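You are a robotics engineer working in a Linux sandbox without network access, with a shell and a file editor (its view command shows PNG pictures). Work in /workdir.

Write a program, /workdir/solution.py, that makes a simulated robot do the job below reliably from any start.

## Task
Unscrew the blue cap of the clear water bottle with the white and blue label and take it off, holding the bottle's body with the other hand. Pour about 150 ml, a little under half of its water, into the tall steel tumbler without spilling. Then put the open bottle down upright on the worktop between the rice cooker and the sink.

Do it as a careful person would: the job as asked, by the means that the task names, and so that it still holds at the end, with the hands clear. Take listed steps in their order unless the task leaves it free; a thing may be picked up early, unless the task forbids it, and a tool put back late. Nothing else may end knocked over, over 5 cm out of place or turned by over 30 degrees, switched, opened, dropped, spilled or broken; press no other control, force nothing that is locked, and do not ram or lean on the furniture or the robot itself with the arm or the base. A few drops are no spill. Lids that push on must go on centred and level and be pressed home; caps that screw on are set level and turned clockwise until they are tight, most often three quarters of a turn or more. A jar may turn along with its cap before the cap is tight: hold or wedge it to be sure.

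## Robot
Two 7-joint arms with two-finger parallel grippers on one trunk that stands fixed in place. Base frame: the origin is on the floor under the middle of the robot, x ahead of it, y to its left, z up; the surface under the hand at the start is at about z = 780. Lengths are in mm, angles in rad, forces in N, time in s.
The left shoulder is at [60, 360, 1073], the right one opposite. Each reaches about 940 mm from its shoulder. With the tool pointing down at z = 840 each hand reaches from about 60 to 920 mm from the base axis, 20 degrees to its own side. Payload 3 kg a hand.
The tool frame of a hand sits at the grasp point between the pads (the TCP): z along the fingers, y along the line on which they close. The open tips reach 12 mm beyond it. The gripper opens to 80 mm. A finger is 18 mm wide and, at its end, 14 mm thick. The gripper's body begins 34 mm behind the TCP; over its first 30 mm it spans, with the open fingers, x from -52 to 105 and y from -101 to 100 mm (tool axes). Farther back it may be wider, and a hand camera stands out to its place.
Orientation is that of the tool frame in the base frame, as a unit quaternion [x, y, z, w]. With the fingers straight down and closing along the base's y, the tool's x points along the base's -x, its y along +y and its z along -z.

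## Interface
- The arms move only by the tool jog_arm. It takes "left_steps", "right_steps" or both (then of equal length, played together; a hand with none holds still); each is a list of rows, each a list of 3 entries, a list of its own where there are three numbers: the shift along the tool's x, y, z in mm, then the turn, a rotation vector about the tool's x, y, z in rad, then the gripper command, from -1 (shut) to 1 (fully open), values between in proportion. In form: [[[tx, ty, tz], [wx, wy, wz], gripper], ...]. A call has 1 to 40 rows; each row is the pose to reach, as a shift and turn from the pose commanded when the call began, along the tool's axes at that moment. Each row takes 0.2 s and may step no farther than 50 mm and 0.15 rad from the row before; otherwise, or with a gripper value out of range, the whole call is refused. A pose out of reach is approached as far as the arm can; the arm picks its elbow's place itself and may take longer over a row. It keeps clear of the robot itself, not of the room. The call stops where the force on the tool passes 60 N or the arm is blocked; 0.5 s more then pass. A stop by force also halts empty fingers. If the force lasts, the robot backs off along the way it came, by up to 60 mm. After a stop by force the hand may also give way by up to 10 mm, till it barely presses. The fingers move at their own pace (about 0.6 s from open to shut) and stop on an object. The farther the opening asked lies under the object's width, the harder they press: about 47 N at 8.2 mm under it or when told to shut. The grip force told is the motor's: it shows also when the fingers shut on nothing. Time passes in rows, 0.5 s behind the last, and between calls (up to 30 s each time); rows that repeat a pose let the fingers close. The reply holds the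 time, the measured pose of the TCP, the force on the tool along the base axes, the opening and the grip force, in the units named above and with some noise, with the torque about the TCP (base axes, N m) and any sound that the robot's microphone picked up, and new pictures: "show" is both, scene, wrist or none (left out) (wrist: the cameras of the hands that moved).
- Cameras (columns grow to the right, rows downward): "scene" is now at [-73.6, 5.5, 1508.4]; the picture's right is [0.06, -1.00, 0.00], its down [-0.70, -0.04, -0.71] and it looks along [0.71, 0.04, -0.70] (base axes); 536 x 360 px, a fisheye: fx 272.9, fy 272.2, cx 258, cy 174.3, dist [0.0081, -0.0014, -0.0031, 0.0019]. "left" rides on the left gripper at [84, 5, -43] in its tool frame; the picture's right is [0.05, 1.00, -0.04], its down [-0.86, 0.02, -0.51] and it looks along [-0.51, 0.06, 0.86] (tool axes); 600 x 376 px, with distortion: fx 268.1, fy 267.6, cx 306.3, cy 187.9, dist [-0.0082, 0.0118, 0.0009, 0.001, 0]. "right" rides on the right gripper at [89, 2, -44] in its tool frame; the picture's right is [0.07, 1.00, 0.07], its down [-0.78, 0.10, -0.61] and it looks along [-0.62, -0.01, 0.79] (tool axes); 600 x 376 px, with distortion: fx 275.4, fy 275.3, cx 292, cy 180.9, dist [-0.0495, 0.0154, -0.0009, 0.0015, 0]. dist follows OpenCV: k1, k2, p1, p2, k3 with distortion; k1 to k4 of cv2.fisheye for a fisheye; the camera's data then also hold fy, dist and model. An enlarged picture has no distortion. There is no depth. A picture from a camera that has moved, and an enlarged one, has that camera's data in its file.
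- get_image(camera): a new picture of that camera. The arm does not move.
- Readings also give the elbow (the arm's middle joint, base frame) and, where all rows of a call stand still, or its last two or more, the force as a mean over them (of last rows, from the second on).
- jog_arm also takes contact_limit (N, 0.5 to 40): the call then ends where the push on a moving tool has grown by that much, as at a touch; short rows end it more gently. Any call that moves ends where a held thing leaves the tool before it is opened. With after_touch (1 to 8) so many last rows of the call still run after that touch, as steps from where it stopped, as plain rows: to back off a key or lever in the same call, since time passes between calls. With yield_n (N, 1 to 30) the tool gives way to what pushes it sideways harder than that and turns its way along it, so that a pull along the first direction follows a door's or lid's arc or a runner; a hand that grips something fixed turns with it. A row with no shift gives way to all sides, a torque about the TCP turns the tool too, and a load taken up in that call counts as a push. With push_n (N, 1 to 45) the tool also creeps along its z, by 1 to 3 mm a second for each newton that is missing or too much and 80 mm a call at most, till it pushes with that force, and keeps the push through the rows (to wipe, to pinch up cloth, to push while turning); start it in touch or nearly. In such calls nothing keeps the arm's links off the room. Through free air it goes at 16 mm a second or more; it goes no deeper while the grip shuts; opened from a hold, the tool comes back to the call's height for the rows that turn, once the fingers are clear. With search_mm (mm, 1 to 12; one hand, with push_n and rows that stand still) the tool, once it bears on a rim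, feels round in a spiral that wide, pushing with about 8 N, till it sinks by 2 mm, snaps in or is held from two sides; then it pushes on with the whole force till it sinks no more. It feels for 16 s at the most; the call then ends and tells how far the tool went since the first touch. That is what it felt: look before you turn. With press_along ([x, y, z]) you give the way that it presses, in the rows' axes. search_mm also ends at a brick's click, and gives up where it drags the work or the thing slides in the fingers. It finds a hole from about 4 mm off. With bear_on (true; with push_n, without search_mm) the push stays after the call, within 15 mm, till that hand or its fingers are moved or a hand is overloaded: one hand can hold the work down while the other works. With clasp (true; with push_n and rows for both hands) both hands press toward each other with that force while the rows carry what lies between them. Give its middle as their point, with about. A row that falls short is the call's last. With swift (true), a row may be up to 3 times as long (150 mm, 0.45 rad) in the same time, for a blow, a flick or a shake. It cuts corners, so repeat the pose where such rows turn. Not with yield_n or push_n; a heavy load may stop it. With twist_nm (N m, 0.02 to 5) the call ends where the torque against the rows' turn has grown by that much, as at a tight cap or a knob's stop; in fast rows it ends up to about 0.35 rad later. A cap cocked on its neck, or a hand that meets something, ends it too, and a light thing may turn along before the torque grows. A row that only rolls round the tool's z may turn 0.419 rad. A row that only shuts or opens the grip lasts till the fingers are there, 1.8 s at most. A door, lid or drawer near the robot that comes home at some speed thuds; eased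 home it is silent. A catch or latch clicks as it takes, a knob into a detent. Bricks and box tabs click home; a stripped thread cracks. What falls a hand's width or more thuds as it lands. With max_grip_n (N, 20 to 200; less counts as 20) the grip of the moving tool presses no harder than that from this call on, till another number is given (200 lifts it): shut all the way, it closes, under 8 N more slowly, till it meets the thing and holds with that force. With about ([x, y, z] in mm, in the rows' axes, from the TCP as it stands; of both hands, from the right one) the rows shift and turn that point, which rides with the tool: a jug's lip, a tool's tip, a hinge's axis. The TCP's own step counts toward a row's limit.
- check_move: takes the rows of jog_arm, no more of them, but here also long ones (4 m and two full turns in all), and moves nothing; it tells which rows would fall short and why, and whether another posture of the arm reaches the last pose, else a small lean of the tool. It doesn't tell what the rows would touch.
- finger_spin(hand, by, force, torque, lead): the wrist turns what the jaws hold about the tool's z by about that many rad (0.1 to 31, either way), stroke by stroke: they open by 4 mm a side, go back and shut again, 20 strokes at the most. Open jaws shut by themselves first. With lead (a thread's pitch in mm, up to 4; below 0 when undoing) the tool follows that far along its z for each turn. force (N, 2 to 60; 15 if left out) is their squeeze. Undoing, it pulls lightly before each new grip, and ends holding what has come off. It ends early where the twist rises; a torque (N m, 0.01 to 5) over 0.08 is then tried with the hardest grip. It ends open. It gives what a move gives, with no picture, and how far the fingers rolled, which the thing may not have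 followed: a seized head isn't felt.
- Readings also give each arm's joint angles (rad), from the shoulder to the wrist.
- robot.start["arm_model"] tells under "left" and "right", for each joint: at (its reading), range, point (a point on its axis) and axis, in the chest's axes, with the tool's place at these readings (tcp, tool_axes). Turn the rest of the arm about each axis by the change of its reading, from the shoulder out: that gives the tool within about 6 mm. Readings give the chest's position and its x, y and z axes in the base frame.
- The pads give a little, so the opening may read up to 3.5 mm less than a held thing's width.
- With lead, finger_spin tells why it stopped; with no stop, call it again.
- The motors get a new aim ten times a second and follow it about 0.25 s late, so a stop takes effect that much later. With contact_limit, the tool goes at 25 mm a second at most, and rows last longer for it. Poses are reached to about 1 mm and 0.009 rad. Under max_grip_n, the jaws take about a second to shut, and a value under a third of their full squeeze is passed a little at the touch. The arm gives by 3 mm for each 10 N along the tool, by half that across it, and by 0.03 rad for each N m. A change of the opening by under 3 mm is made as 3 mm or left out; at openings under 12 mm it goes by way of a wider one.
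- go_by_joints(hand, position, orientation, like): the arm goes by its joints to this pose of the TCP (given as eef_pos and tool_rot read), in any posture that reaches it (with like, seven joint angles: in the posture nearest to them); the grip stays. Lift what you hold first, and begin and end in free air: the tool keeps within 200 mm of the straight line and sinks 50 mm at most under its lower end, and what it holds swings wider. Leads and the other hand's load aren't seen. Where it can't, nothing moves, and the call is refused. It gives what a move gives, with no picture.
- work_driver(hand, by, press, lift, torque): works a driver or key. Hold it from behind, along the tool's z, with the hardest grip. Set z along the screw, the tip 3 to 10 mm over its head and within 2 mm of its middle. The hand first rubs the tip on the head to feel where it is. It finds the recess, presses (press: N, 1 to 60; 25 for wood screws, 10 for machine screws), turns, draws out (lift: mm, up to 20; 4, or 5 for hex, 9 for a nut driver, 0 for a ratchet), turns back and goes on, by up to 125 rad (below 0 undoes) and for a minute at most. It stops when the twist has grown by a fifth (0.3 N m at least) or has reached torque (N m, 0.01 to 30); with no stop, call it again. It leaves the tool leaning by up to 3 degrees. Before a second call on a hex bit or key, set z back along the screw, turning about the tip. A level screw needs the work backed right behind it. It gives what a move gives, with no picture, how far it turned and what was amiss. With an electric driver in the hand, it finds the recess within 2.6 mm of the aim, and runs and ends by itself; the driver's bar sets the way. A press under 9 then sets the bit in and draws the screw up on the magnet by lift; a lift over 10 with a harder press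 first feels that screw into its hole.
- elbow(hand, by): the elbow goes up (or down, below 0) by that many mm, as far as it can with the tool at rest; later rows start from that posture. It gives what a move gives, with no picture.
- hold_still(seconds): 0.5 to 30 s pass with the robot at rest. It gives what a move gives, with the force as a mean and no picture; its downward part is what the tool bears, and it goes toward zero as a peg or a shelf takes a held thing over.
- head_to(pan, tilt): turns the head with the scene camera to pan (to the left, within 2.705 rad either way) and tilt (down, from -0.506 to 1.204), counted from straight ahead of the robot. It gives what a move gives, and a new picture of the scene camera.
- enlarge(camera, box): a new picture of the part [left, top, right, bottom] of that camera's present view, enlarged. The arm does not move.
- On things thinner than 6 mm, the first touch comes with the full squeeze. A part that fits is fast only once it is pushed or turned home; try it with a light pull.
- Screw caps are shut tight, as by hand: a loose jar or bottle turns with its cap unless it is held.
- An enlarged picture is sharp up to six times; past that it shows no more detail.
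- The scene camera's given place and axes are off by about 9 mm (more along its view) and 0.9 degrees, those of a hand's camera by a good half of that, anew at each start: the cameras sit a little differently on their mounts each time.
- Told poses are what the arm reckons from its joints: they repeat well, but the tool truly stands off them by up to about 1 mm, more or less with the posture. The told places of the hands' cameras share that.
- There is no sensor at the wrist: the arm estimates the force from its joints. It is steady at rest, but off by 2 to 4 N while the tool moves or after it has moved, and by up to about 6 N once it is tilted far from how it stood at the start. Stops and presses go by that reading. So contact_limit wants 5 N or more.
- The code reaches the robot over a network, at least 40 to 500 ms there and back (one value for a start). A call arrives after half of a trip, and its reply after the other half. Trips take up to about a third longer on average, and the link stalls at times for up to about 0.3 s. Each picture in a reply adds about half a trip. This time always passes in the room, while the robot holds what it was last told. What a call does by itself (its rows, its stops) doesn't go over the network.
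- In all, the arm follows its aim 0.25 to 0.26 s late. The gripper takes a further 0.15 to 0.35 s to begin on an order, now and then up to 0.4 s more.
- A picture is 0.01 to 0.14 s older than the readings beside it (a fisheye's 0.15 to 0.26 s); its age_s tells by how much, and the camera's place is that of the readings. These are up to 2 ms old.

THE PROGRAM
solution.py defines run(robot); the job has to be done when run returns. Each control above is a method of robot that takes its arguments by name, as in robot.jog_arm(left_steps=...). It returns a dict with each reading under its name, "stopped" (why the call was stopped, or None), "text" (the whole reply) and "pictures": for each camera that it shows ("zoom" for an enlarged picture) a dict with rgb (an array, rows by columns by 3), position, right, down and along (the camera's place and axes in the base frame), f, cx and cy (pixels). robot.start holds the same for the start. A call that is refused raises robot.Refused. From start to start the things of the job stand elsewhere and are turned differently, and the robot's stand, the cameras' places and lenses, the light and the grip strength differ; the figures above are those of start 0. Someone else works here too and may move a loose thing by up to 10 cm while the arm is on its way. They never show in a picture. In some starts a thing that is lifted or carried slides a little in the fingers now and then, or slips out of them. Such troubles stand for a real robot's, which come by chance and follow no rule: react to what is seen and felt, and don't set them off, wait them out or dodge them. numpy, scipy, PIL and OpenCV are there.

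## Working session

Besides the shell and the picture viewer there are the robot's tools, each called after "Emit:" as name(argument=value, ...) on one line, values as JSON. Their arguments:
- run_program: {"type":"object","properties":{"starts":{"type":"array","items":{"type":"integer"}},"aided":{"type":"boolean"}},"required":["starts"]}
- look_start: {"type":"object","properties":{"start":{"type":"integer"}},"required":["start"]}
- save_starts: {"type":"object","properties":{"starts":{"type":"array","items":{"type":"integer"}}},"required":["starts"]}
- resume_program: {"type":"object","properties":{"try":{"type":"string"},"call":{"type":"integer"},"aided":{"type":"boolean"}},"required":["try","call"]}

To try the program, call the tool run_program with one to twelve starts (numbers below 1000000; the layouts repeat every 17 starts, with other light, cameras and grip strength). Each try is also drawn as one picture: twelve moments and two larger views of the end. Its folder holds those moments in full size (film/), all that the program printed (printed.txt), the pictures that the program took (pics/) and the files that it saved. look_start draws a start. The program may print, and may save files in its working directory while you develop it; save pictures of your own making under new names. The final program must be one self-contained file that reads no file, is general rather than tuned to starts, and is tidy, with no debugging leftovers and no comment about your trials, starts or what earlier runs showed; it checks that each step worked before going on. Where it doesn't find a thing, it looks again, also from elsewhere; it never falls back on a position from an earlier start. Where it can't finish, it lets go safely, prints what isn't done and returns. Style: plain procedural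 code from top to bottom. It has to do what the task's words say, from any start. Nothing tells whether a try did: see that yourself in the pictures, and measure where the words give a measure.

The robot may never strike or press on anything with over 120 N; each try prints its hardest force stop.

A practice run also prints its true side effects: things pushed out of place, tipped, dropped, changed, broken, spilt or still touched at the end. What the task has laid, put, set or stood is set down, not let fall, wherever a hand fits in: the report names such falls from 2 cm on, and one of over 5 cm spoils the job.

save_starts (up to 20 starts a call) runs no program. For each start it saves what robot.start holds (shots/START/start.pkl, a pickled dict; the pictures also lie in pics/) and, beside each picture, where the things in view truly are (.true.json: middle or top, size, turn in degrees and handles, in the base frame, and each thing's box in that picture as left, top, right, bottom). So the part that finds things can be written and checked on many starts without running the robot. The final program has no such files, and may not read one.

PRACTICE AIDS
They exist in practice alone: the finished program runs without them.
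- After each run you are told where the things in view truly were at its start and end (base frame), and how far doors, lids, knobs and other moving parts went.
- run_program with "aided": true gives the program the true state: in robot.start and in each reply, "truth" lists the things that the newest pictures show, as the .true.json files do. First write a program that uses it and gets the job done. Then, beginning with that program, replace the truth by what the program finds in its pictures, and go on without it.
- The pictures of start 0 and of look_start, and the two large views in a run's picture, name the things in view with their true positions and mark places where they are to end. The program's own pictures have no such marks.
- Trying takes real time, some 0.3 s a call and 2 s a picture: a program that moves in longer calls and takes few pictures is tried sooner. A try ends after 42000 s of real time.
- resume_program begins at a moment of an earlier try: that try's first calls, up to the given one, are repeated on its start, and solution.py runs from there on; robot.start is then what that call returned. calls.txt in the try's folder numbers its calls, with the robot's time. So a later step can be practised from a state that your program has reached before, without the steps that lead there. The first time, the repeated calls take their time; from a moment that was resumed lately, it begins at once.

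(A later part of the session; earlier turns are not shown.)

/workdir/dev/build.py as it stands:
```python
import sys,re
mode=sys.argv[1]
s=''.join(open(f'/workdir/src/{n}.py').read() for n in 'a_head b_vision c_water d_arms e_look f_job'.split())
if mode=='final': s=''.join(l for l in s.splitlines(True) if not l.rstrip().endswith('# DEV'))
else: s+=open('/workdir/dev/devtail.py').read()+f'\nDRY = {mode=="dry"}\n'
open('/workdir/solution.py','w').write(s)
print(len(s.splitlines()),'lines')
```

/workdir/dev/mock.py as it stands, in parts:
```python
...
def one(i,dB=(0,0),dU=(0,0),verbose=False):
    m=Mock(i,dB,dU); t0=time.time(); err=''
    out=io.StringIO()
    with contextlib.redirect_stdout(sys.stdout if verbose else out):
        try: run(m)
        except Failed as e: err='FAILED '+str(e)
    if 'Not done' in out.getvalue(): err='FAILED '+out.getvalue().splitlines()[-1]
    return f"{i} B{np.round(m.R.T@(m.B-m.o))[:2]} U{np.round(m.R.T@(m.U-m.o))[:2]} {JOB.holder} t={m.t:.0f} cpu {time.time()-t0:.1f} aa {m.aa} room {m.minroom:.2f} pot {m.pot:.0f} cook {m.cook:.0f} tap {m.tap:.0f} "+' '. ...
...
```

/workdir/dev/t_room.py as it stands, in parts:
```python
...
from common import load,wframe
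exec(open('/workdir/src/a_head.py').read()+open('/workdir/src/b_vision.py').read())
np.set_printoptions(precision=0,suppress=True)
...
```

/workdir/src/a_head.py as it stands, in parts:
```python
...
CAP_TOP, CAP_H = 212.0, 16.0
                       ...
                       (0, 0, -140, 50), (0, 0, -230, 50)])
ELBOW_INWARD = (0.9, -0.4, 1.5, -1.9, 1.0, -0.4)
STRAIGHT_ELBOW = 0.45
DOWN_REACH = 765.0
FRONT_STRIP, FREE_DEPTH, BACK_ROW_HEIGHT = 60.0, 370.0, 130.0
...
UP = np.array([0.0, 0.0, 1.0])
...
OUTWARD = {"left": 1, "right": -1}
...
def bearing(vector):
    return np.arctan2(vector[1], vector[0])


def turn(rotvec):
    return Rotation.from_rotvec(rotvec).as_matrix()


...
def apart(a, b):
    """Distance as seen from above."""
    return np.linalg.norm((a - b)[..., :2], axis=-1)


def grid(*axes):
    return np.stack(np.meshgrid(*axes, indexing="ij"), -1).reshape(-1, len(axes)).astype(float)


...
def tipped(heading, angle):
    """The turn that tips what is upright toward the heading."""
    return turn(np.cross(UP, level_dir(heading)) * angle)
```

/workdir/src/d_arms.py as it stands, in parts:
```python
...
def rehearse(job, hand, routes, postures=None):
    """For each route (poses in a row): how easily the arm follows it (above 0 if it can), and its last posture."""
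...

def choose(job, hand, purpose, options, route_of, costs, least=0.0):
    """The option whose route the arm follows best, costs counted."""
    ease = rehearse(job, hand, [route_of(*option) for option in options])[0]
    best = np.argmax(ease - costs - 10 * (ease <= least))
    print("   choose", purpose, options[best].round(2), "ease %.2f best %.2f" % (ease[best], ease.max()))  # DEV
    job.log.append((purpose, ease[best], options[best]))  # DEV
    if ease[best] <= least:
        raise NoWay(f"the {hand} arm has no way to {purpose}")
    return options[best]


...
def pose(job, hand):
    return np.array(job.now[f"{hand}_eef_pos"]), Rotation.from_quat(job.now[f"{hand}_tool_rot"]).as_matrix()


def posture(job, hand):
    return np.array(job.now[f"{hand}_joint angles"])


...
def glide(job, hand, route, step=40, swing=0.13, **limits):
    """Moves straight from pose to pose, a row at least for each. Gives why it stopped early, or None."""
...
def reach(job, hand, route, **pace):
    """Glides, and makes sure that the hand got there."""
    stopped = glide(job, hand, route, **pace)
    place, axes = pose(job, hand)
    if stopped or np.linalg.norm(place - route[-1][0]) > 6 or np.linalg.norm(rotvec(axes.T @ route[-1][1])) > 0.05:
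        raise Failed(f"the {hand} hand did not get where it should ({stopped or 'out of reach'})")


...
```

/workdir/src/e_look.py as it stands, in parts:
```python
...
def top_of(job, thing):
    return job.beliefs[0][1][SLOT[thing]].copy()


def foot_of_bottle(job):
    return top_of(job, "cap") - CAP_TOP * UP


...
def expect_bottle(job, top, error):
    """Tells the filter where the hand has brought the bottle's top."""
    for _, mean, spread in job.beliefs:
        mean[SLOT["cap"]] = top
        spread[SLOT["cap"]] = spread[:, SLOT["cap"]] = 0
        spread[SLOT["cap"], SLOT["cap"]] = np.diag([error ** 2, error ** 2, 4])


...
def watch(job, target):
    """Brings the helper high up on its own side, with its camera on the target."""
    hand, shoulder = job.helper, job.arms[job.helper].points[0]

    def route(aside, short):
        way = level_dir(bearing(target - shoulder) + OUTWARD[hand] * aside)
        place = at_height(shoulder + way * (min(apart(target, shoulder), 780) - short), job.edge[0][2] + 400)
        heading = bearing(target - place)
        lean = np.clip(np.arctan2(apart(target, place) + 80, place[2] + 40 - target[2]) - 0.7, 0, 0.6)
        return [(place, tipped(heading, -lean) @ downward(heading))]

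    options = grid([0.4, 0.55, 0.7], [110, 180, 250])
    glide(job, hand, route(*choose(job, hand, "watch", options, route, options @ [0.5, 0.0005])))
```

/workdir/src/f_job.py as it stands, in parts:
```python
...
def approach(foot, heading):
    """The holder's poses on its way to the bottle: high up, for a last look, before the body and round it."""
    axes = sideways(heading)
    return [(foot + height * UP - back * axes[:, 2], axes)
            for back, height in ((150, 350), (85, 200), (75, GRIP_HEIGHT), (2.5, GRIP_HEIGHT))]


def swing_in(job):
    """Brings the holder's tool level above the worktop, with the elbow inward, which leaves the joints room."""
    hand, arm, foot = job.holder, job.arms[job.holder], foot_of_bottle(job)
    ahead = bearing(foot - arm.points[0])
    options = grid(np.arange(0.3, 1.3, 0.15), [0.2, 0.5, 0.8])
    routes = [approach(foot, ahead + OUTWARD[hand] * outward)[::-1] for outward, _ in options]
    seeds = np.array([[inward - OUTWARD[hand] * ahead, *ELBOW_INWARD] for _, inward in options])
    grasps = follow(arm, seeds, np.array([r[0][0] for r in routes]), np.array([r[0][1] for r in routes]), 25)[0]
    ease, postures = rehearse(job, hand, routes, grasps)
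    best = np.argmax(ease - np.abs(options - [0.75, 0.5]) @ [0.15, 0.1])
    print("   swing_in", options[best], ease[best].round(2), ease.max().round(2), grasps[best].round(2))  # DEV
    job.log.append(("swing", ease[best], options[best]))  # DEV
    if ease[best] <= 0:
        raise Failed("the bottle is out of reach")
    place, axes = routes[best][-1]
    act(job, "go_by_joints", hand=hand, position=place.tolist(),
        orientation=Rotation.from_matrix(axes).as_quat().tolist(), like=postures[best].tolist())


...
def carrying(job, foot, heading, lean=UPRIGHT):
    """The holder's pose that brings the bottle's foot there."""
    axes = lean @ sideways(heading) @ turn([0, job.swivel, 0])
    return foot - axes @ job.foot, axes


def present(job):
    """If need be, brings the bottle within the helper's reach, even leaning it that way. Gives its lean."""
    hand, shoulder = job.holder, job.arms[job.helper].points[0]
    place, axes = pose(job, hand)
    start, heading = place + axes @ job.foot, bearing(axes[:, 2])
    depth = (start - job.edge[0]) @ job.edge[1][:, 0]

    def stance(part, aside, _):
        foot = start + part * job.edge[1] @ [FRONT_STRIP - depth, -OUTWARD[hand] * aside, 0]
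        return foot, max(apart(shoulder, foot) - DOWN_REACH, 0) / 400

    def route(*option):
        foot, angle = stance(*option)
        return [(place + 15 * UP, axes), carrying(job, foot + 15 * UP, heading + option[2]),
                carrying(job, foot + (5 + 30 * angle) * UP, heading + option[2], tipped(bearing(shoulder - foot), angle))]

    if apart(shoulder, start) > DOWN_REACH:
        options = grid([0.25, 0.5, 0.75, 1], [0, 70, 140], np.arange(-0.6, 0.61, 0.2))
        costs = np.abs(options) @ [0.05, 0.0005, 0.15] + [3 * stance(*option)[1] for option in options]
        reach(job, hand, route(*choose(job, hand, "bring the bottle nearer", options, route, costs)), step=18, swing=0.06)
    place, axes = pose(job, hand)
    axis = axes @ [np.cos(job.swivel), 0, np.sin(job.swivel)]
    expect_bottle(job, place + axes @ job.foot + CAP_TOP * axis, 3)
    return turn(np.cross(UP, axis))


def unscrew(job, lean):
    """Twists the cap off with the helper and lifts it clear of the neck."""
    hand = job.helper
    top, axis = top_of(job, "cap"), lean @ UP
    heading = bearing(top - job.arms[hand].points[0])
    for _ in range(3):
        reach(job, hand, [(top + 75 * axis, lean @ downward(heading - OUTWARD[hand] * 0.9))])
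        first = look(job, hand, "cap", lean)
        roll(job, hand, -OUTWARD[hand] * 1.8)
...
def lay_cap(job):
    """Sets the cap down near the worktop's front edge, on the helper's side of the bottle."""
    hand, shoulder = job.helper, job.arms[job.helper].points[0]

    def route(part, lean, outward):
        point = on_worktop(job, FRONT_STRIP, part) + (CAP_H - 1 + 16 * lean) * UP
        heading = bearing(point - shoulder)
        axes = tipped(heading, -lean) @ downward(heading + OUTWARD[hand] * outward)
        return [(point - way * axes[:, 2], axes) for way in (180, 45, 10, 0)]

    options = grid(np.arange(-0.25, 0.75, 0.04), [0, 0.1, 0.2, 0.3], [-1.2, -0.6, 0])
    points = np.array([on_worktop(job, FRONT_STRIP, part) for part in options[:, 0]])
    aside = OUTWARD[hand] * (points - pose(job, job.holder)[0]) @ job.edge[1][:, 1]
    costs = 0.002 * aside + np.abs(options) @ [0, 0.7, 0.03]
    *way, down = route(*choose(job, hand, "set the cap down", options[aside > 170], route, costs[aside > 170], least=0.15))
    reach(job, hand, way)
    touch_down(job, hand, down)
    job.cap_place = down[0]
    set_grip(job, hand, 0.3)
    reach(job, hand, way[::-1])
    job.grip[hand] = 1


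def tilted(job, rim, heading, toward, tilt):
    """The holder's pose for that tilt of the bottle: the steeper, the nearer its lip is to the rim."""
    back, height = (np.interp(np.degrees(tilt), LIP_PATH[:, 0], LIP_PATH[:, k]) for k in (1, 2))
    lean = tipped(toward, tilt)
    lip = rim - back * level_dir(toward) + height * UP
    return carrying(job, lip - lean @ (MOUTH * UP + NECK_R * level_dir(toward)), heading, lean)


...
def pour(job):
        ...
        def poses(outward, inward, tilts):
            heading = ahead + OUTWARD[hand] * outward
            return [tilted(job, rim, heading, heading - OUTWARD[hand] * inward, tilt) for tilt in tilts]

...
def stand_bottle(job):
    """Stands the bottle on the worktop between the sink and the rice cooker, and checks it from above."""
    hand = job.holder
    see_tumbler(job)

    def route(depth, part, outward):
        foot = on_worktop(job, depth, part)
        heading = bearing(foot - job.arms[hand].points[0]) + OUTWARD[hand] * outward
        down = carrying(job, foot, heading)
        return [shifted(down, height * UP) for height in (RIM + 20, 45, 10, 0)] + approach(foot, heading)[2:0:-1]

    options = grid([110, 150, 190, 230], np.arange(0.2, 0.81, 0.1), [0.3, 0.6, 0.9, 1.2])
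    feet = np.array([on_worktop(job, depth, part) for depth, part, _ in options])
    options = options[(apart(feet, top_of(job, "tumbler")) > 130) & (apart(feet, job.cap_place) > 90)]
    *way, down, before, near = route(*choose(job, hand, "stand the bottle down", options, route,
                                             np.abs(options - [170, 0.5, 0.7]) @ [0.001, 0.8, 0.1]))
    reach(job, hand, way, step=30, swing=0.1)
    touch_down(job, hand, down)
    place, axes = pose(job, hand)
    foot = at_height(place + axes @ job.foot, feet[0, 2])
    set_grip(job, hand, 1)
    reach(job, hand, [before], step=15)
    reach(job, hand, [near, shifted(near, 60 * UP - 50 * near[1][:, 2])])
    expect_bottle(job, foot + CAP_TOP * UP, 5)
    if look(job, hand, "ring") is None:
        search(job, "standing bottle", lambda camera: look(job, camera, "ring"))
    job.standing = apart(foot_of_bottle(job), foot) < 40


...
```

```bash
cd /workdir; python3 - <<'E'
s=open('src/f_job.py').read()
s=s.replace('''options[aside > 170], route, costs[aside > 170], least=0.15))''','''options, route, costs, aside > 170, least=0.15))''')
s=s.replace('''    options = options[(apart(feet, top_of(job, "tumbler")) > 130) & (apart(feet, job.cap_place) > 90)]
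    *way, down, before, near = route(*choose(job, hand, "stand the bottle down", options, route,
                                             np.abs(options - [170, 0.5, 0.7]) @ [0.001, 0.8, 0.1]))
''','''    free = (apart(feet, top_of(job, "tumbler")) > 130) & (apart(feet, job.cap_place) > 90)
    costs = np.abs(options - [170, 0.5, 0.7]) @ [0.001, 0.8, 0.1]
    *way, down, before, near = route(*choose(job, hand, "stand the bottle down", options, route, costs, free))
''')
open('src/f_job.py','w').write(s)
s=open('src/d_arms.py').read()
s=s.replace("route_of, costs, least=0.0):","route_of, costs, allowed=True, least=0.0):").replace("    ease = rehearse(job, hand, [route_of(*option) for option in options])[0]\n","    ease = np.where(allowed, rehearse(job, hand, [route_of(*option) for option in options])[0], -1)\n")
open('src/d_arms.py','w').write(s)
E
python3 dev/mock.py >/tmp/n.txt; head -3 /tmp/n.txt;  python3 dev/mock.py 1 170 > /tmp/m.txt; grep FAILED /tmp/m.txt; grep -E ":0\.[01]" /tmp/m.txt | grep -v FAILED | grep -v "^1 "; grep "^1 " /tmp/m.txt; grep -E "aa \((-|[0-9],|[12][0-9],)" /tmp/m.txt | cut -c1-110;  grep -E "room (-|0\.[01])" /tmp/m.txt | cut -c1-110
```

```text
0 B[  -3. -277.] U[ 123. -178.] right t=113 cpu 0.7 aa (43, 40) room 0.27 pot 226 cook 189 tap 229 watch:0.50 swing:0.50[0.75, 0.5] grip:0.50 bring:0.50[0.75, 0.0, 0.0] set:0.50[0.43, 0.0, -1.2] watch:0.50 pour:0.42[0.75, 1.25] stand:0.50[150.0, 0.5, 0.6] 
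1 B[ -46. -310.] U[ 255. -116.] left t=70 cpu 0.4 aa (-35, 41) room 0.25 pot 421 cook 524 tap 252 watch:0.50 swing:0.50[1.05, 0.5] grip:0.50 bring:0.50[1.0, 140.0, 0.0] set:-1.00[0.71, 0.0, 0.0] watch:-0.17 FAILED the right arm has no way to watch
2 B[ -23. -284.] U[ 91. -65.] right t=113 cpu 0.7 aa (42, 71) room 0.27 pot 240 cook 312 tap 199 watch:0.50 swing:0.50[0.75, 0.5] grip:0.50 bring:0.50[1.0, 0.0, 0.0] set:0.45[0.43, 0.1, 0.0] watch:0.50 pour:0.42[0.75, 1.25] stand:0.46[150.0, 0.5, 0.6] 
1 B[ -46. -310.] U[ 163. -100.] left t=70 cpu 0.3 aa (-35, 41) room 0.25 pot 421 cook 524 tap 252 watch:0.50 swing:0.50[1.05, 0.5] grip:0.50 bring:0.50[1.0, 140.0, 0.0] set:-1.00[0.71, 0.0, 0.0] watch:-0.20 FAILED the right arm has no way to watch
1 B[  33. -259.] U[ 255. -116.] left t=71 cpu 0.3 aa (-51, 71) room 0.25 pot 351 cook 524 tap 229 watch:0.50 swing:0.50[1.05, 0.5] grip:0.48 bring:0.50[1.0, 140.0, 0.0] set:-1.00[0.71, 0.0, 0.0] watch:-0.60 FAILED the right arm has no way to watch
1 B[ -60. -249.] U[ 255. -116.] left t=70 cpu 0.3 aa (-61, 70) room 0.25 pot 421 cook 524 tap 256 watch:0.50 swing:0.50[1.05, 0.5] grip:0.48 bring:0.50[1.0, 140.0, 0.0] set:-1.00[0.71, 0.0, 0.0] watch:-0.81 FAILED the right arm has no way to watch
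1 B[ -46. -310.] U[164. -77.] left t=70 cpu 0.4 aa (-35, 41) room 0.25 pot 421 cook 524 tap 252 watch:0.50 swing:0.50[1.05, 0.5] grip:0.50 bring:0.50[1.0, 140.0, 0.0] set:-1.00[0.71, 0.0, 0.0] watch:-0.22 FAILED the right arm has no way to watch
1 B[ -46. -310.] U[340. -67.] left t=70 cpu 0.3 aa (-35, 41) room 0.25 pot 421 cook 524 tap 252 watch:0.50 swing:0.50[1.05, 0.5] grip:0.50 bring:0.50[1.0, 140.0, 0.0] set:-1.00[0.71, 0.0, 0.0] watch:-0.19 FAILED the right arm has no way to watch
1 B[ -46. -310.] U[259. -40.] left t=70 cpu 0.3 aa (-35, 41) room 0.25 pot 421 cook 524 tap 252 watch:0.50 swing:0.50[1.05, 0.5] grip:0.50 bring:0.50[1.0, 140.0, 0.0] set:-1.00[0.71, 0.0, 0.0] watch:-0.23 FAILED the right arm has no way to watch
1 B[ -46. -310.] U[219. -27.] left t=70 cpu 0.3 aa (-35, 41) room 0.25 pot 421 cook 524 tap 252 watch:0.50 swing:0.50[1.05, 0.5] grip:0.50 bring:0.50[1.0, 140.0, 0.0] set:-1.00[0.71, 0.0, 0.0] watch:-0.25 FAILED the right arm has no way to watch
1 B[ -46. -310.] U[208. -37.] left t=70 cpu 0.3 aa (-35, 41) room 0.25 pot 421 cook 524 tap 252 watch:0.50 swing:0.50[1.05, 0.5] grip:0.50 bring:0.50[1.0, 140.0, 0.0] set:-1.00[0.71, 0.0, 0.0] watch:-0.25 FAILED the right arm has no way to watch
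1 B[   1. -242.] U[ 255. -116.] left t=70 cpu 0.3 aa (-62, 70) room 0.25 pot 375 cook 524 tap 249 watch:0.50 swing:0.50[1.05, 0.5] grip:0.50 bring:0.50[1.0, 140.0, 0.0] set:-1.00[0.71, 0.0, 0.0] watch:-0.90 FAILED the right arm has no way to watch
9 B[  59. -343.] U[ 227. -216.] left t=112 cpu 0.6 aa (28, 72) room 0.25 pot 232 cook 352 tap 95 watch:0.50 swing:0.50[0.75, 0.5] grip:0.50 bring:0.50[0.25, 0.0, 0.0] set:0.16[-0.25, 0.0, -1.2] watch:0.50 pour:0.42[0.75, 1.25] stand:0.50[150.0, 0.5, 0.6] 
1 B[ -46. -310.] U[ 163. -100.] left t=70 cpu 0.3 aa (-35, 41) room 0.25 pot 421 cook 524 tap 252 watch:0.50 swing:0.50[1.05, 0.5] grip:0.50 bring:0.50[1.0, 140.0, 0.0] set:-1.00[0.71, 0.0, 0.0] watch:-0.20 FAILED the right arm has no way to watch
1 B[  33. -259.] U[ 255. -116.] left t=71 cpu 0.3 aa (-51, 71) room 0.25 pot 351 cook 524 tap 229 watch:0.50 swing:0.50[1.05, 0.5] grip:0.48 bring:0.50[1.0, 140.0, 0.0] set:-1.00[0.71, 0.0, 0.0] watch:-0.60 FAILED the right arm has no way to watch
1 B[ -60. -249.] U[ 255. -116.] left t=70 cpu 0.3 aa (-61, 70) room 0.25 pot 421 cook 524 tap 256 watch:0.50 swing:0.50[1.05, 0.5] grip:0.48 bring:0.50[1.0, 140.0, 0.0] set:-1.00[0.71, 0.0, 0.0] watch:-0.81 FAILED the right arm has no way to watch
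1 B[ -46. -310.] U[164. -77.] left t=70 cpu 0.4 aa (-35, 41) room 0.25 pot 421 cook 524 tap 252 watch:0.50 swing:0.50[1.05, 0.5] grip:0.50 bring:0.50[1.0, 140.0, 0.0] set:-1.00[0.71, 0.0, 0.0] watch:-0.22 FAILED the right arm has no way to watch
1 B[ -46. -310.] U[340. -67.] left t=70 cpu 0.3 aa (-35, 41) room 0.25 pot 421 cook 524 tap 252 watch:0.50 swing:0.50[1.05, 0.5] grip:0.50 bring:0.50[1.0, 140.0, 0.0] set:-1.00[0.71, 0.0, 0.0] watch:-0.19 FAILED the right arm has no way to watch
1 B[ -46. -310.] U[259. -40.] left t=70 cpu 0.3 aa (-35, 41) room 0.25 pot 421 cook 524 tap 252 watch:0.50 swing:0.50[1.05, 0.5] grip:0.50 bring:0.50[1.0, 140.0, 0.0] set:-1.00[0.71, 0.0, 0.0] watch:-0.23 FAILED the right arm has no way to watch
1 B[-118. -336.] U[ 255. -116.] left t=116 cpu 0.9 aa (-27, 40) room 0.25 pot 157 cook 394 tap 239 watch:0.50 swing:0.50[1.05, 0.5] grip:0.50 bring:0.50[1.0, 140.0, 0.0] set:-1.00[0.71, 0.0, 0.0] watch:0.01 pour:0.42[0.9, 1.25] set:0.39[-0.05, 0.3, -1.2] stand:0.48[190.0, 0.5, 1.2] 
1 B[ -46. -310.] U[219. -27.] left t=70 cpu 0.3 aa (-35, 41) room 0.25 pot 421 cook 524 tap 252 watch:0.50 swing:0.50[1.05, 0.5] grip:0.50 bring:0.50[1.0, 140.0, 0.0] set:-1.00[0.71, 0.0, 0.0] watch:-0.25 FAILED the right arm has no way to watch
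1 B[ -46. -310.] U[208. -37.] left t=70 cpu 0.3 aa (-35, 41) room 0.25 pot 421 cook 524 tap 252 watch:0.50 swing:0.50[1.05, 0.5] grip:0.50 bring:0.50[1.0, 140.0, 0.0] set:-1.00[0.71, 0.0, 0.0] watch:-0.25 FAILED the right arm has no way to watch
1 B[   1. -242.] U[ 255. -116.] left t=70 cpu 0.3 aa (-62, 70) room 0.25 pot 375 cook 524 tap 249 watch:0.50 swing:0.50[1.05, 0.5] grip:0.50 bring:0.50[1.0, 140.0, 0.0] set:-1.00[0.71, 0.0, 0.0] watch:-0.90 FAILED the right arm has no way to watch
1 B[ -46. -310.] U[ 163. -100.] left t=70 cpu 0.3 aa (-35, 41) room 0.25 pot 421 cook 524 tap 252 watch:0.50 s
1 B[  33. -259.] U[ 255. -116.] left t=71 cpu 0.3 aa (-51, 71) room 0.25 pot 351 cook 524 tap 229 watch:0.50 s
9 B[  59. -343.] U[ 227. -216.] left t=112 cpu 0.6 aa (28, 72) room 0.25 pot 232 cook 352 tap 95 watch:0.50 sw
1 B[ -60. -249.] U[ 255. -116.] left t=70 cpu 0.3 aa (-61, 70) room 0.25 pot 421 cook 524 tap 256 watch:0.50 s
1 B[ -46. -310.] U[164. -77.] left t=70 cpu 0.4 aa (-35, 41) room 0.25 pot 421 cook 524 tap 252 watch:0.50 swi
1 B[ -46. -310.] U[340. -67.] left t=70 cpu 0.3 aa (-35, 41) room 0.25 pot 421 cook 524 tap 252 watch:0.50 swi
1 B[ -46. -310.] U[259. -40.] left t=70 cpu 0.3 aa (-35, 41) room 0.25 pot 421 cook 524 tap 252 watch:0.50 swi
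1 B[-118. -336.] U[ 255. -116.] left t=116 cpu 0.9 aa (-27, 40) room 0.25 pot 157 cook 394 tap 239 watch:0.50 
1 B[ -46. -310.] U[219. -27.] left t=70 cpu 0.3 aa (-35, 41) room 0.25 pot 421 cook 524 tap 252 watch:0.50 swi
1 B[ -46. -310.] U[208. -37.] left t=70 cpu 0.3 aa (-35, 41) room 0.25 pot 421 cook 524 tap 252 watch:0.50 swi
1 B[   1. -242.] U[ 255. -116.] left t=70 cpu 0.3 aa (-62, 70) room 0.25 pot 375 cook 524 tap 249 watch:0.50 s
```

```bash
cd /workdir; python3 - <<'E'
s=open('src/f_job.py').read()
s=s.replace('''    """Brings the holder's tool level above the worktop, with the elbow inward, which leaves the joints room."""
    hand, arm, foot = job.holder, job.arms[job.holder], foot_of_bottle(job)
    ahead = bearing(foot - arm.points[0])
''','''    """Brings the holder's tool level above the worktop, in a posture that leaves its joints room.

    The elbow points inward, unless the arm is so folded that it would stand in the helper's way.
    """
    hand, arm, foot = job.holder, job.arms[job.holder], foot_of_bottle(job)
    ahead = bearing(foot - arm.points[0])
    elbow = 1 if apart(foot, arm.points[0]) > FOLDED else -1
    job.side = elbow * OUTWARD[hand]
''')
s=s.replace("approach(foot, ahead + OUTWARD[hand] * outward)[::-1]","approach(foot, ahead + job.side * outward)[::-1]")
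s=s.replace("seeds = np.array([[inward - OUTWARD[hand] * ahead, *ELBOW_INWARD] for _, inward in options])","seeds = np.array([[elbow * inward - OUTWARD[hand] * ahead, 0.9, -0.4 * elbow, 1.5, -1.9 * elbow, 1, -0.4 * elbow]\n                      for _, inward in options])")
s=s.replace("""            heading = ahead + OUTWARD[hand] * outward
            return [tilted(job, rim, heading, heading - OUTWARD[hand] * inward, tilt)""","""            heading = ahead + job.side * outward
            return [tilted(job, rim, heading, heading - job.side * inward, tilt)""")
s=s.replace("heading = bearing(foot - job.arms[hand].points[0]) + OUTWARD[hand] * outward","heading = bearing(foot - job.arms[hand].points[0]) + job.side * outward")
open('src/f_job.py','w').write(s)
s=open('src/a_head.py').read()
s=s.replace("ELBOW_INWARD = (0.9, -0.4, 1.5, -1.9, 1.0, -0.4)\n","FOLDED = 590.0\n")
open('src/a_head.py','w').write(s)
E
cat > /tmp/t.py <<'E'
import sys; sys.path.insert(0,'/workdir/dev')
import mock as M, numpy as np
c=M.choose
def choose(job,hand,purpose,options,route_of,costs,*a,**k):
    m=job.robot
    if purpose=='pour':
        o2=M.grid(np.arange(-1.2,1.3,.2),[-1.25,-1,-.5,0,.5,1,1.25])
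        e,q=M.rehearse(job,hand,[route_of(*o) for o in o2]); print(np.c_[o2[::7,0],e.reshape(-1,7)]); print(q.reshape(-1,7,7)[:,5]); print(M.posture(job,hand))
    return c(job,hand,purpose,options,route_of,costs,*a,**k)
M.choose=choose
for i in (1,): print(M.one(i,verbose=True))
E
python3 /tmp/t.py
```

```text
   choose watch [  0.4 110. ] ease 0.50 best 0.50
   swing_in [1.05 0.5 ] 0.5 0.5 [-1.01  0.59  0.33  2.37  1.55  1.39  0.21]
   choose grip the bottle [0.] ease 0.50 best 0.50
   held [ 0.  -0.   2.5] [-80.   -0.    2.5] level 128.0 ml 355
   choose bring the bottle nearer [  1. 140.   0.] ease 0.50 best 0.50
   choose set the cap down [0.71 0.   0.  ] ease -1.00 best -1.00
   choose watch [  0.4 110. ] ease 0.50 best 0.50
[[ -1.2  -30.14 -33.59 -25.12 -25.69 -19.52 -21.5  -13.2 ]
 [ -1.   -22.27 -22.85 -27.77 -24.63 -19.26 -13.76 -12.93]
 [ -0.8  -20.25 -24.78 -27.65 -30.36 -19.17 -13.39 -12.31]
 [ -0.6  -14.33 -11.88 -14.39 -29.48 -19.34 -13.37 -12.21]
 [ -0.4  -12.37 -17.79 -11.5  -15.87 -17.08 -13.04 -11.97]
 [ -0.2   -6.54  -9.28  -9.71 -15.93 -13.28 -12.31 -10.27]
 [ -0.    -2.74  -2.78  -4.25  -8.56  -6.13  -7.55  -7.59]
 [  0.2   -0.47  -0.49  -3.49  -5.24  -6.19  -3.77  -4.26]
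 [  0.4    0.23   0.23  -0.35  -2.4   -5.67  -3.86  -0.4 ]
 [  0.6    0.23   0.34   0.23  -2.05  -4.07  -3.78  -1.12]
 [  0.8    0.23   0.34   0.38  -0.66  -2.62  -3.39  -1.83]
 [  1.     0.03   0.34   0.4    0.18  -1.41  -2.77  -2.13]
 [  1.2  -15.97  -6.09   0.4    0.39  -0.23  -2.    -2.09]]
[[-1.22  1.73  1.96  1.78  2.86  1.89 -0.34]
 [-1.35  1.73  1.88  1.96  2.86  1.78 -0.4 ]
 [-1.48  1.73  1.8   2.1   2.86  1.63 -0.48]
 [-1.62  1.73  1.74  2.21  2.86  1.46 -0.58]
 [-1.76  1.73  1.68  2.29  2.86  1.27 -0.71]
 [-1.89  1.73  1.63  2.34  2.86  1.06 -0.85]
 [-1.05  0.31  0.61  2.05  2.14  0.2   2.08]
 [-1.73  0.55  1.29  2.16  1.63  0.1   2.08]
 [-1.19  0.19  0.53  2.24  1.52  0.67  2.08]
 [-1.07  0.19  0.29  2.21  1.31  0.92  2.08]
 [-1.    0.24  0.11  2.11  1.14  1.15  2.08]
 [-0.92  0.34 -0.05  1.96  1.    1.38  2.08]
 [-0.88  0.46 -0.16  1.76  0.88  1.6   2.08]]
[-0.82  0.54  0.56  2.5   1.96  1.22 -0.14]
   choose pour [1.2  0.25] ease 0.18 best 0.18
   gauge [-80.   -0.    2.5] swivel -0.0 level 128.0 poured 0
   tilts [71.7 73.7 75.7 77.2 78.5 79.  79.5 80.  80.5 81.  81.5 82.  82.5 83.  83.5 84.  84.5 85.  85.5 86.  86.5 87.  87.5 88.  88.5 89.  89.5 90.  90.  90.  90.  90.  86.8 83.6 80.4 77.2 74.  70.8 67.7]
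   gauge [-80.   -0.    2.5] swivel -0.0 level 75.0 poured 150
   choose set the cap down [-0.09  0.3  -1.2 ] ease 0.45 best 0.47
   choose stand the bottle down [190.    0.5   1.2] ease 0.50 best 0.50
standing True poured 149.88337080662674
1 B[ -46. -310.] U[ 255. -116.] left t=116 cpu 1.0 aa (42, 41) room 0.16 pot 84 cook 75 tap 224 watch:0.50 swing:0.50[1.05, 0.5] grip:0.50 bring:0.50[1.0, 140.0, 0.0] set:-1.00[0.71, 0.0, 0.0] watch:0.50 pour:0.18[1.2, 0.25] set:0.45[-0.09, 0.3, -1.2] stand:0.50[190.0, 0.5, 1.2] 
```

```bash
cd /workdir; python3 - <<'E'
s=open('src/f_job.py').read()
s=s.replace('''    """Brings the holder's tool level above the worktop, in a posture that leaves its joints room.

    The elbow points inward, unless the arm is so folded that it would stand in the helper's way.
    """
''','''    """Brings the holder's tool level above the worktop, with the elbow inward, which leaves the joints room."""
''')
s=s.replace('''    elbow = 1 if apart(foot, arm.points[0]) > FOLDED else -1
    job.side = elbow * OUTWARD[hand]
''','')
s=s.replace("job.side *","OUTWARD[hand] *")
s=s.replace("seeds = np.array([[elbow * inward - OUTWARD[hand] * ahead, 0.9, -0.4 * elbow, 1.5, -1.9 * elbow, 1, -0.4 * elbow]\n                      for _, inward in options])","seeds = np.array([[inward - OUTWARD[hand] * ahead, *ELBOW_INWARD] for _, inward in options])")
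old=s[s.index("def present(job):"):s.index("def unscrew")]
new='''def present(job):
    """If need be, brings the bottle within the helper's reach, even leaning it that way. Gives its lean."""
    hand, shoulder = job.holder, job.arms[job.helper].points[0]
    place, axes = pose(job, hand)
    start = place + axes @ job.foot
    depth = (start - job.edge[0]) @ job.edge[1][:, 0]

    def stance(part, aside):
        foot = start + part * job.edge[1] @ [FRONT_STRIP - depth, -OUTWARD[hand] * aside, 0]
        return foot, max(apart(shoulder, foot) - DOWN_REACH, 0) / 400

    def route(part, aside, outward):
        foot, angle = stance(part, aside)
        heading = bearing(foot - job.arms[hand].points[0]) + OUTWARD[hand] * outward
        return [(place + 15 * UP, axes), carrying(job, foot + 15 * UP, heading),
                carrying(job, foot + (5 + 30 * angle) * UP, heading, tipped(bearing(shoulder - foot), angle))]

    def cost(part, aside, outward):
        foot, angle = stance(part, aside)
        heading = bearing(foot - job.arms[hand].points[0]) + OUTWARD[hand] * outward
        crossing = OUTWARD[hand] * (heading - bearing(foot - shoulder))
        return 0.05 * part + aside / 2000 + 0.1 * abs(outward - 0.75) + angle * (5 + 4 * crossing)

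    if apart(shoulder, start) > DOWN_REACH:
        options = grid([0.25, 0.5, 0.75, 1], [0, 100, 200], np.arange(0.3, 1.1, 0.15))
        way = choose(job, hand, "bring the bottle nearer", options, route, np.array([cost(*option) for option in options]))
        reach(job, hand, route(*way), step=18, swing=0.06)
    place, axes = pose(job, hand)
    axis = axes @ [np.cos(job.swivel), 0, np.sin(job.swivel)]
    expect_bottle(job, place + axes @ job.foot + CAP_TOP * axis, 3)
    return turn(np.cross(UP, axis))


'''
s=s.replace(old,new)
open('src/f_job.py','w').write(s)
s=open('src/a_head.py').read()
s=s.replace("FOLDED = 590.0\n","ELBOW_INWARD = (0.9, -0.4, 1.5, -1.9, 1.0, -0.4)\n")
open('src/a_head.py','w').write(s)
E
cat > /tmp/t.py <<'E'
import sys; sys.path.insert(0,'/workdir/dev')
import mock as M, numpy as np
c=M.choose
def choose(job,hand,purpose,options,route_of,costs,*a,**k):
    if purpose.startswith('bring') and FORCE: options=np.array([FORCE]); costs=np.zeros(1)
    return c(job,hand,purpose,options,route_of,costs,*a,**k)
M.choose=choose
for FORCE in [None]+[(1,a,o) for a in (100,200,270) for o in (.3,.45,.6,.75)]: print(M.one(1)[35:])
E
python3 /tmp/t.py
```

```text
t t=116 cpu 0.8 aa (42, 42) room 0.25 pot 157 cook 413 tap 213 watch:0.50 swing:0.50[1.05, 0.5] grip:0.50 bring:0.48[1.0, 200.0, 0.45] set:-1.00[0.71, 0.0, 0.0] watch:0.50 pour:0.36[1.2, 1.25] set:0.45[-0.09, 0.3, -1.2] stand:0.50[190.0, 0.5, 1.2] 
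t t=118 cpu 0.8 aa (2, 71) room 0.17 pot 159 cook 379 tap 213 watch:0.50 swing:0.50[1.05, 0.5] grip:0.50 bring:0.31[1.0, 100.0, 0.3] set:-1.00[0.71, 0.0, 0.0] watch:0.13 pour:0.17[1.2, 1.25] set:0.39[-0.05, 0.3, -1.2] stand:0.44[230.0, 0.5, 0.9] 
t t=117 cpu 0.8 aa (-5, 71) room 0.20 pot 159 cook 379 tap 213 watch:0.50 swing:0.50[1.05, 0.5] grip:0.50 bring:0.36[1.0, 100.0, 0.45] set:-1.00[0.71, 0.0, 0.0] watch:0.12 pour:0.20[1.2, 1.25] set:0.39[-0.05, 0.3, -1.2] stand:0.46[230.0, 0.5, 0.9] 
t t=117 cpu 0.9 aa (-11, 70) room 0.25 pot 159 cook 379 tap 213 watch:0.50 swing:0.50[1.05, 0.5] grip:0.50 bring:0.42[1.0, 100.0, 0.6] set:-1.00[0.71, 0.0, 0.0] watch:0.03 pour:0.25[1.2, 1.25] set:0.39[-0.05, 0.3, -1.2] stand:0.46[230.0, 0.5, 0.9] 
t t=70 cpu 0.3 aa (-18, 70) room 0.25 pot 421 cook 524 tap 253 watch:0.50 swing:0.50[1.05, 0.5] grip:0.50 bring:0.49[1.0, 100.0, 0.75] set:-1.00[0.71, 0.0, 0.0] watch:-0.10 FAILED the right arm has no way to watch
t t=118 cpu 0.8 aa (43, 42) room 0.19 pot 157 cook 351 tap 224 watch:0.50 swing:0.50[1.05, 0.5] grip:0.50 bring:0.27[1.0, 200.0, 0.3] set:-1.00[0.71, 0.0, 0.0] watch:0.50 pour:0.19[0.75, 1.25] set:0.45[-0.09, 0.3, -1.2] stand:0.45[190.0, 0.5, 1.2] 
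t t=116 cpu 0.8 aa (42, 42) room 0.25 pot 157 cook 413 tap 213 watch:0.50 swing:0.50[1.05, 0.5] grip:0.50 bring:0.48[1.0, 200.0, 0.45] set:-1.00[0.71, 0.0, 0.0] watch:0.50 pour:0.36[1.2, 1.25] set:0.45[-0.09, 0.3, -1.2] stand:0.50[190.0, 0.5, 1.2] 
t t=116 cpu 0.9 aa (34, 41) room 0.25 pot 157 cook 413 tap 213 watch:0.50 swing:0.50[1.05, 0.5] grip:0.50 bring:0.50[1.0, 200.0, 0.6] set:-1.00[0.71, 0.0, 0.0] watch:0.50 pour:0.41[1.2, 1.25] set:0.45[-0.09, 0.3, -1.2] stand:0.50[190.0, 0.5, 1.2] 
t t=115 cpu 0.9 aa (23, 41) room 0.25 pot 157 cook 413 tap 213 watch:0.50 swing:0.50[1.05, 0.5] grip:0.50 bring:0.50[1.0, 200.0, 0.75] set:-1.00[0.71, 0.0, 0.0] watch:0.50 pour:0.42[1.2, 1.25] set:0.45[-0.09, 0.3, -1.2] stand:0.50[190.0, 0.5, 1.2] 
t t=118 cpu 0.9 aa (43, 42) room 0.20 pot 157 cook 351 tap 218 watch:0.50 swing:0.50[1.05, 0.5] grip:0.50 bring:0.25[1.0, 270.0, 0.3] set:-1.00[0.71, 0.0, 0.0] watch:0.50 pour:0.20[0.75, 1.25] set:0.45[-0.09, 0.3, -1.2] stand:0.45[190.0, 0.5, 1.2] 
t t=118 cpu 0.8 aa (33, 76) room 0.25 pot 157 cook 351 tap 218 watch:0.50 swing:0.50[1.05, 0.5] grip:0.50 bring:0.45[1.0, 270.0, 0.45] set:-1.00[0.71, 0.0, 0.0] watch:0.50 pour:0.26[0.75, 1.25] set:0.45[-0.09, 0.3, -1.2] stand:0.45[190.0, 0.5, 1.2] 
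t t=73 cpu 0.4 aa (43, 41) room 0.25 pot 421 cook 524 tap 218 watch:0.50 swing:0.50[1.05, 0.5] grip:0.50 bring:0.50[1.0, 270.0, 0.6] set:-1.00[0.71, 0.0, 0.0] watch:0.50 pour:-0.10[0.75, 1.25] FAILED the left arm has no way to pour
t t=73 cpu 0.4 aa (43, 41) room 0.25 pot 421 cook 524 tap 218 watch:0.50 swing:0.50[1.05, 0.5] grip:0.50 bring:0.50[1.0, 270.0, 0.75] set:-1.00[0.71, 0.0, 0.0] watch:0.50 pour:-0.44[0.75, 1.25] FAILED the left arm has no way to pour
```

```bash
cd /workdir; python3 - <<'E'
s=open('src/e_look.py').read()
s=s.replace('''    glide(job, hand, route(*choose(job, hand, "watch", options, route, options @ [0.5, 0.0005])))
''','''    crowding = [max(280 - apart(route(*option)[0][0], top_of(job, "cap")), 0) / 200 for option in options]
    glide(job, hand, route(*choose(job, hand, "watch", options, route, options @ [0.5, 0.0005] + crowding, least=-np.inf)))
''')
open('src/e_look.py','w').write(s)
E
python3 dev/mock.py >/tmp/n.txt; head -3 /tmp/n.txt;  python3 dev/mock.py 1 340 > /tmp/m.txt; grep FAILED /tmp/m.txt; grep -E ":0\.[01]" /tmp/m.txt | grep -v FAILED ; echo; grep -E "aa \((-|[0-9],|[12][0-9],)" /tmp/m.txt | cut -c1-210;  grep -E "room (-|0\.[01])" /tmp/m.txt | cut -c1-110; grep -E "(pot|cook|tap) (-|[1-6]?[0-9] )" /tmp/m.txt | cut -c1-110
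```

```text
0 B[  -3. -277.] U[ 123. -178.] right t=113 cpu 0.7 aa (43, 40) room 0.27 pot 226 cook 189 tap 229 watch:0.50 swing:0.50[0.75, 0.5] grip:0.50 bring:0.50[0.75, 0.0, 0.75] set:0.50[0.43, 0.0, -1.2] watch:0.50 pour:0.42[0.75, 1.25] stand:0.50[150.0, 0.5, 0.6] 
1 B[ -46. -310.] U[ 255. -116.] left t=117 cpu 1.0 aa (42, 42) room 0.25 pot 90 cook 334 tap 213 watch:0.50 swing:0.50[1.05, 0.5] grip:0.50 bring:0.48[1.0, 200.0, 0.45] set:-1.00[0.71, 0.0, 0.0] watch:0.50 pour:0.36[1.2, 1.25] set:0.34[-0.05, 0.3, 0.0] stand:0.50[190.0, 0.6, 1.2] 
2 B[ -23. -284.] U[ 91. -65.] right t=114 cpu 0.7 aa (43, 40) room 0.27 pot 240 cook 313 tap 199 watch:0.50 swing:0.50[0.75, 0.5] grip:0.50 bring:0.50[1.0, 0.0, 0.6] set:0.44[0.39, 0.0, 0.0] watch:0.50 pour:0.42[0.75, 1.25] stand:0.50[110.0, 0.5, 0.6] 
16 B[ -37. -300.] U[328. -86.] left t=76 cpu 0.4 aa (43, 36) room 0.25 pot 351 cook 589 tap 110 watch:0.50 swing:0.50[0.75, 0.5] grip:0.50 set:0.50[-0.21, 0.0, -0.6] watch:0.50 pour:-1.61[0.75, 1.25] FAILED the left arm has no way to pour
1 B[   5. -225.] U[ 255. -116.] left t=119 cpu 0.9 aa (9, 72) room 0.17 pot 159 cook 379 tap 239 watch:0.50 swing:0.50[1.05, 0.5] grip:0.50 bring:0.32[1.0, 200.0, 0.3] set:-1.00[0.71, 0.0, 0.0] watch:0.33 pour:0.17[1.05, 1.25] set:0.39[-0.05, 0.3, -1.2] stand:0.43[230.0, 0.5, 0.9] 

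1 B[  33. -259.] U[ 255. -116.] left t=117 cpu 0.9 aa (21, 71) room 0.25 pot 157 cook 413 tap 213 watch:0.50 swing:0.50[1.05, 0.5] grip:0.48 bring:0.46[1.0, 200.0, 0.45] set:-1.00[0.71, 0.0, 0.0] watch:0.49 pou
1 B[ -60. -249.] U[ 255. -116.] left t=118 cpu 0.9 aa (15, 71) room 0.25 pot 159 cook 379 tap 213 watch:0.50 swing:0.50[1.05, 0.5] grip:0.48 bring:0.44[1.0, 200.0, 0.45] set:-1.00[0.71, 0.0, 0.0] watch:0.49 pou
1 B[   1. -242.] U[ 255. -116.] left t=118 cpu 0.9 aa (12, 71) room 0.25 pot 159 cook 379 tap 213 watch:0.50 swing:0.50[1.05, 0.5] grip:0.50 bring:0.43[1.0, 200.0, 0.45] set:-1.00[0.71, 0.0, 0.0] watch:0.44 pou
1 B[-125. -256.] U[ 255. -116.] left t=118 cpu 0.9 aa (19, 72) room 0.25 pot 157 cook 413 tap 213 watch:0.50 swing:0.50[1.05, 0.5] grip:0.45 bring:0.44[1.0, 200.0, 0.45] set:-1.00[0.71, 0.0, 0.0] watch:0.45 pou
1 B[  -2. -252.] U[ 255. -116.] left t=118 cpu 0.9 aa (17, 71) room 0.25 pot 159 cook 379 tap 213 watch:0.50 swing:0.50[1.05, 0.5] grip:0.50 bring:0.45[1.0, 200.0, 0.45] set:-1.00[0.71, 0.0, 0.0] watch:0.50 pou
1 B[-127. -275.] U[ 255. -116.] left t=117 cpu 0.9 aa (28, 71) room 0.25 pot 159 cook 379 tap 213 watch:0.50 swing:0.50[1.05, 0.5] grip:0.50 bring:0.48[1.0, 200.0, 0.45] set:-1.00[0.71, 0.0, 0.0] watch:0.50 pou
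1 B[   5. -225.] U[ 255. -116.] left t=119 cpu 0.9 aa (9, 72) room 0.17 pot 159 cook 379 tap 239 watch:0.50 swing:0.50[1.05, 0.5] grip:0.50 bring:0.32[1.0, 200.0, 0.3] set:-1.00[0.71, 0.0, 0.0] watch:0.33 pour:
1 B[   5. -225.] U[ 255. -116.] left t=119 cpu 0.9 aa (9, 72) room 0.17 pot 159 cook 379 tap 239 watch:0.50 sw
7 B[ -10. -290.] U[291. -37.] left t=111 cpu 0.7 aa (43, 37) room 0.25 pot 63 cook 222 tap 120 watch:0.50 swin
11 B[ -69. -277.] U[319. -34.] left t=111 cpu 0.6 aa (43, 37) room 0.25 pot 63 cook 260 tap 121 watch:0.50 swi
11 B[ -69. -277.] U[318. -32.] left t=111 cpu 0.6 aa (43, 37) room 0.25 pot 63 cook 258 tap 122 watch:0.50 swi
11 B[ -69. -277.] U[325. -44.] left t=111 cpu 0.7 aa (43, 37) room 0.25 pot 67 cook 268 tap 121 watch:0.50 swi
```

```bash
cd /workdir; python3 dev/build.py dry
```

```text
1030 lines
```

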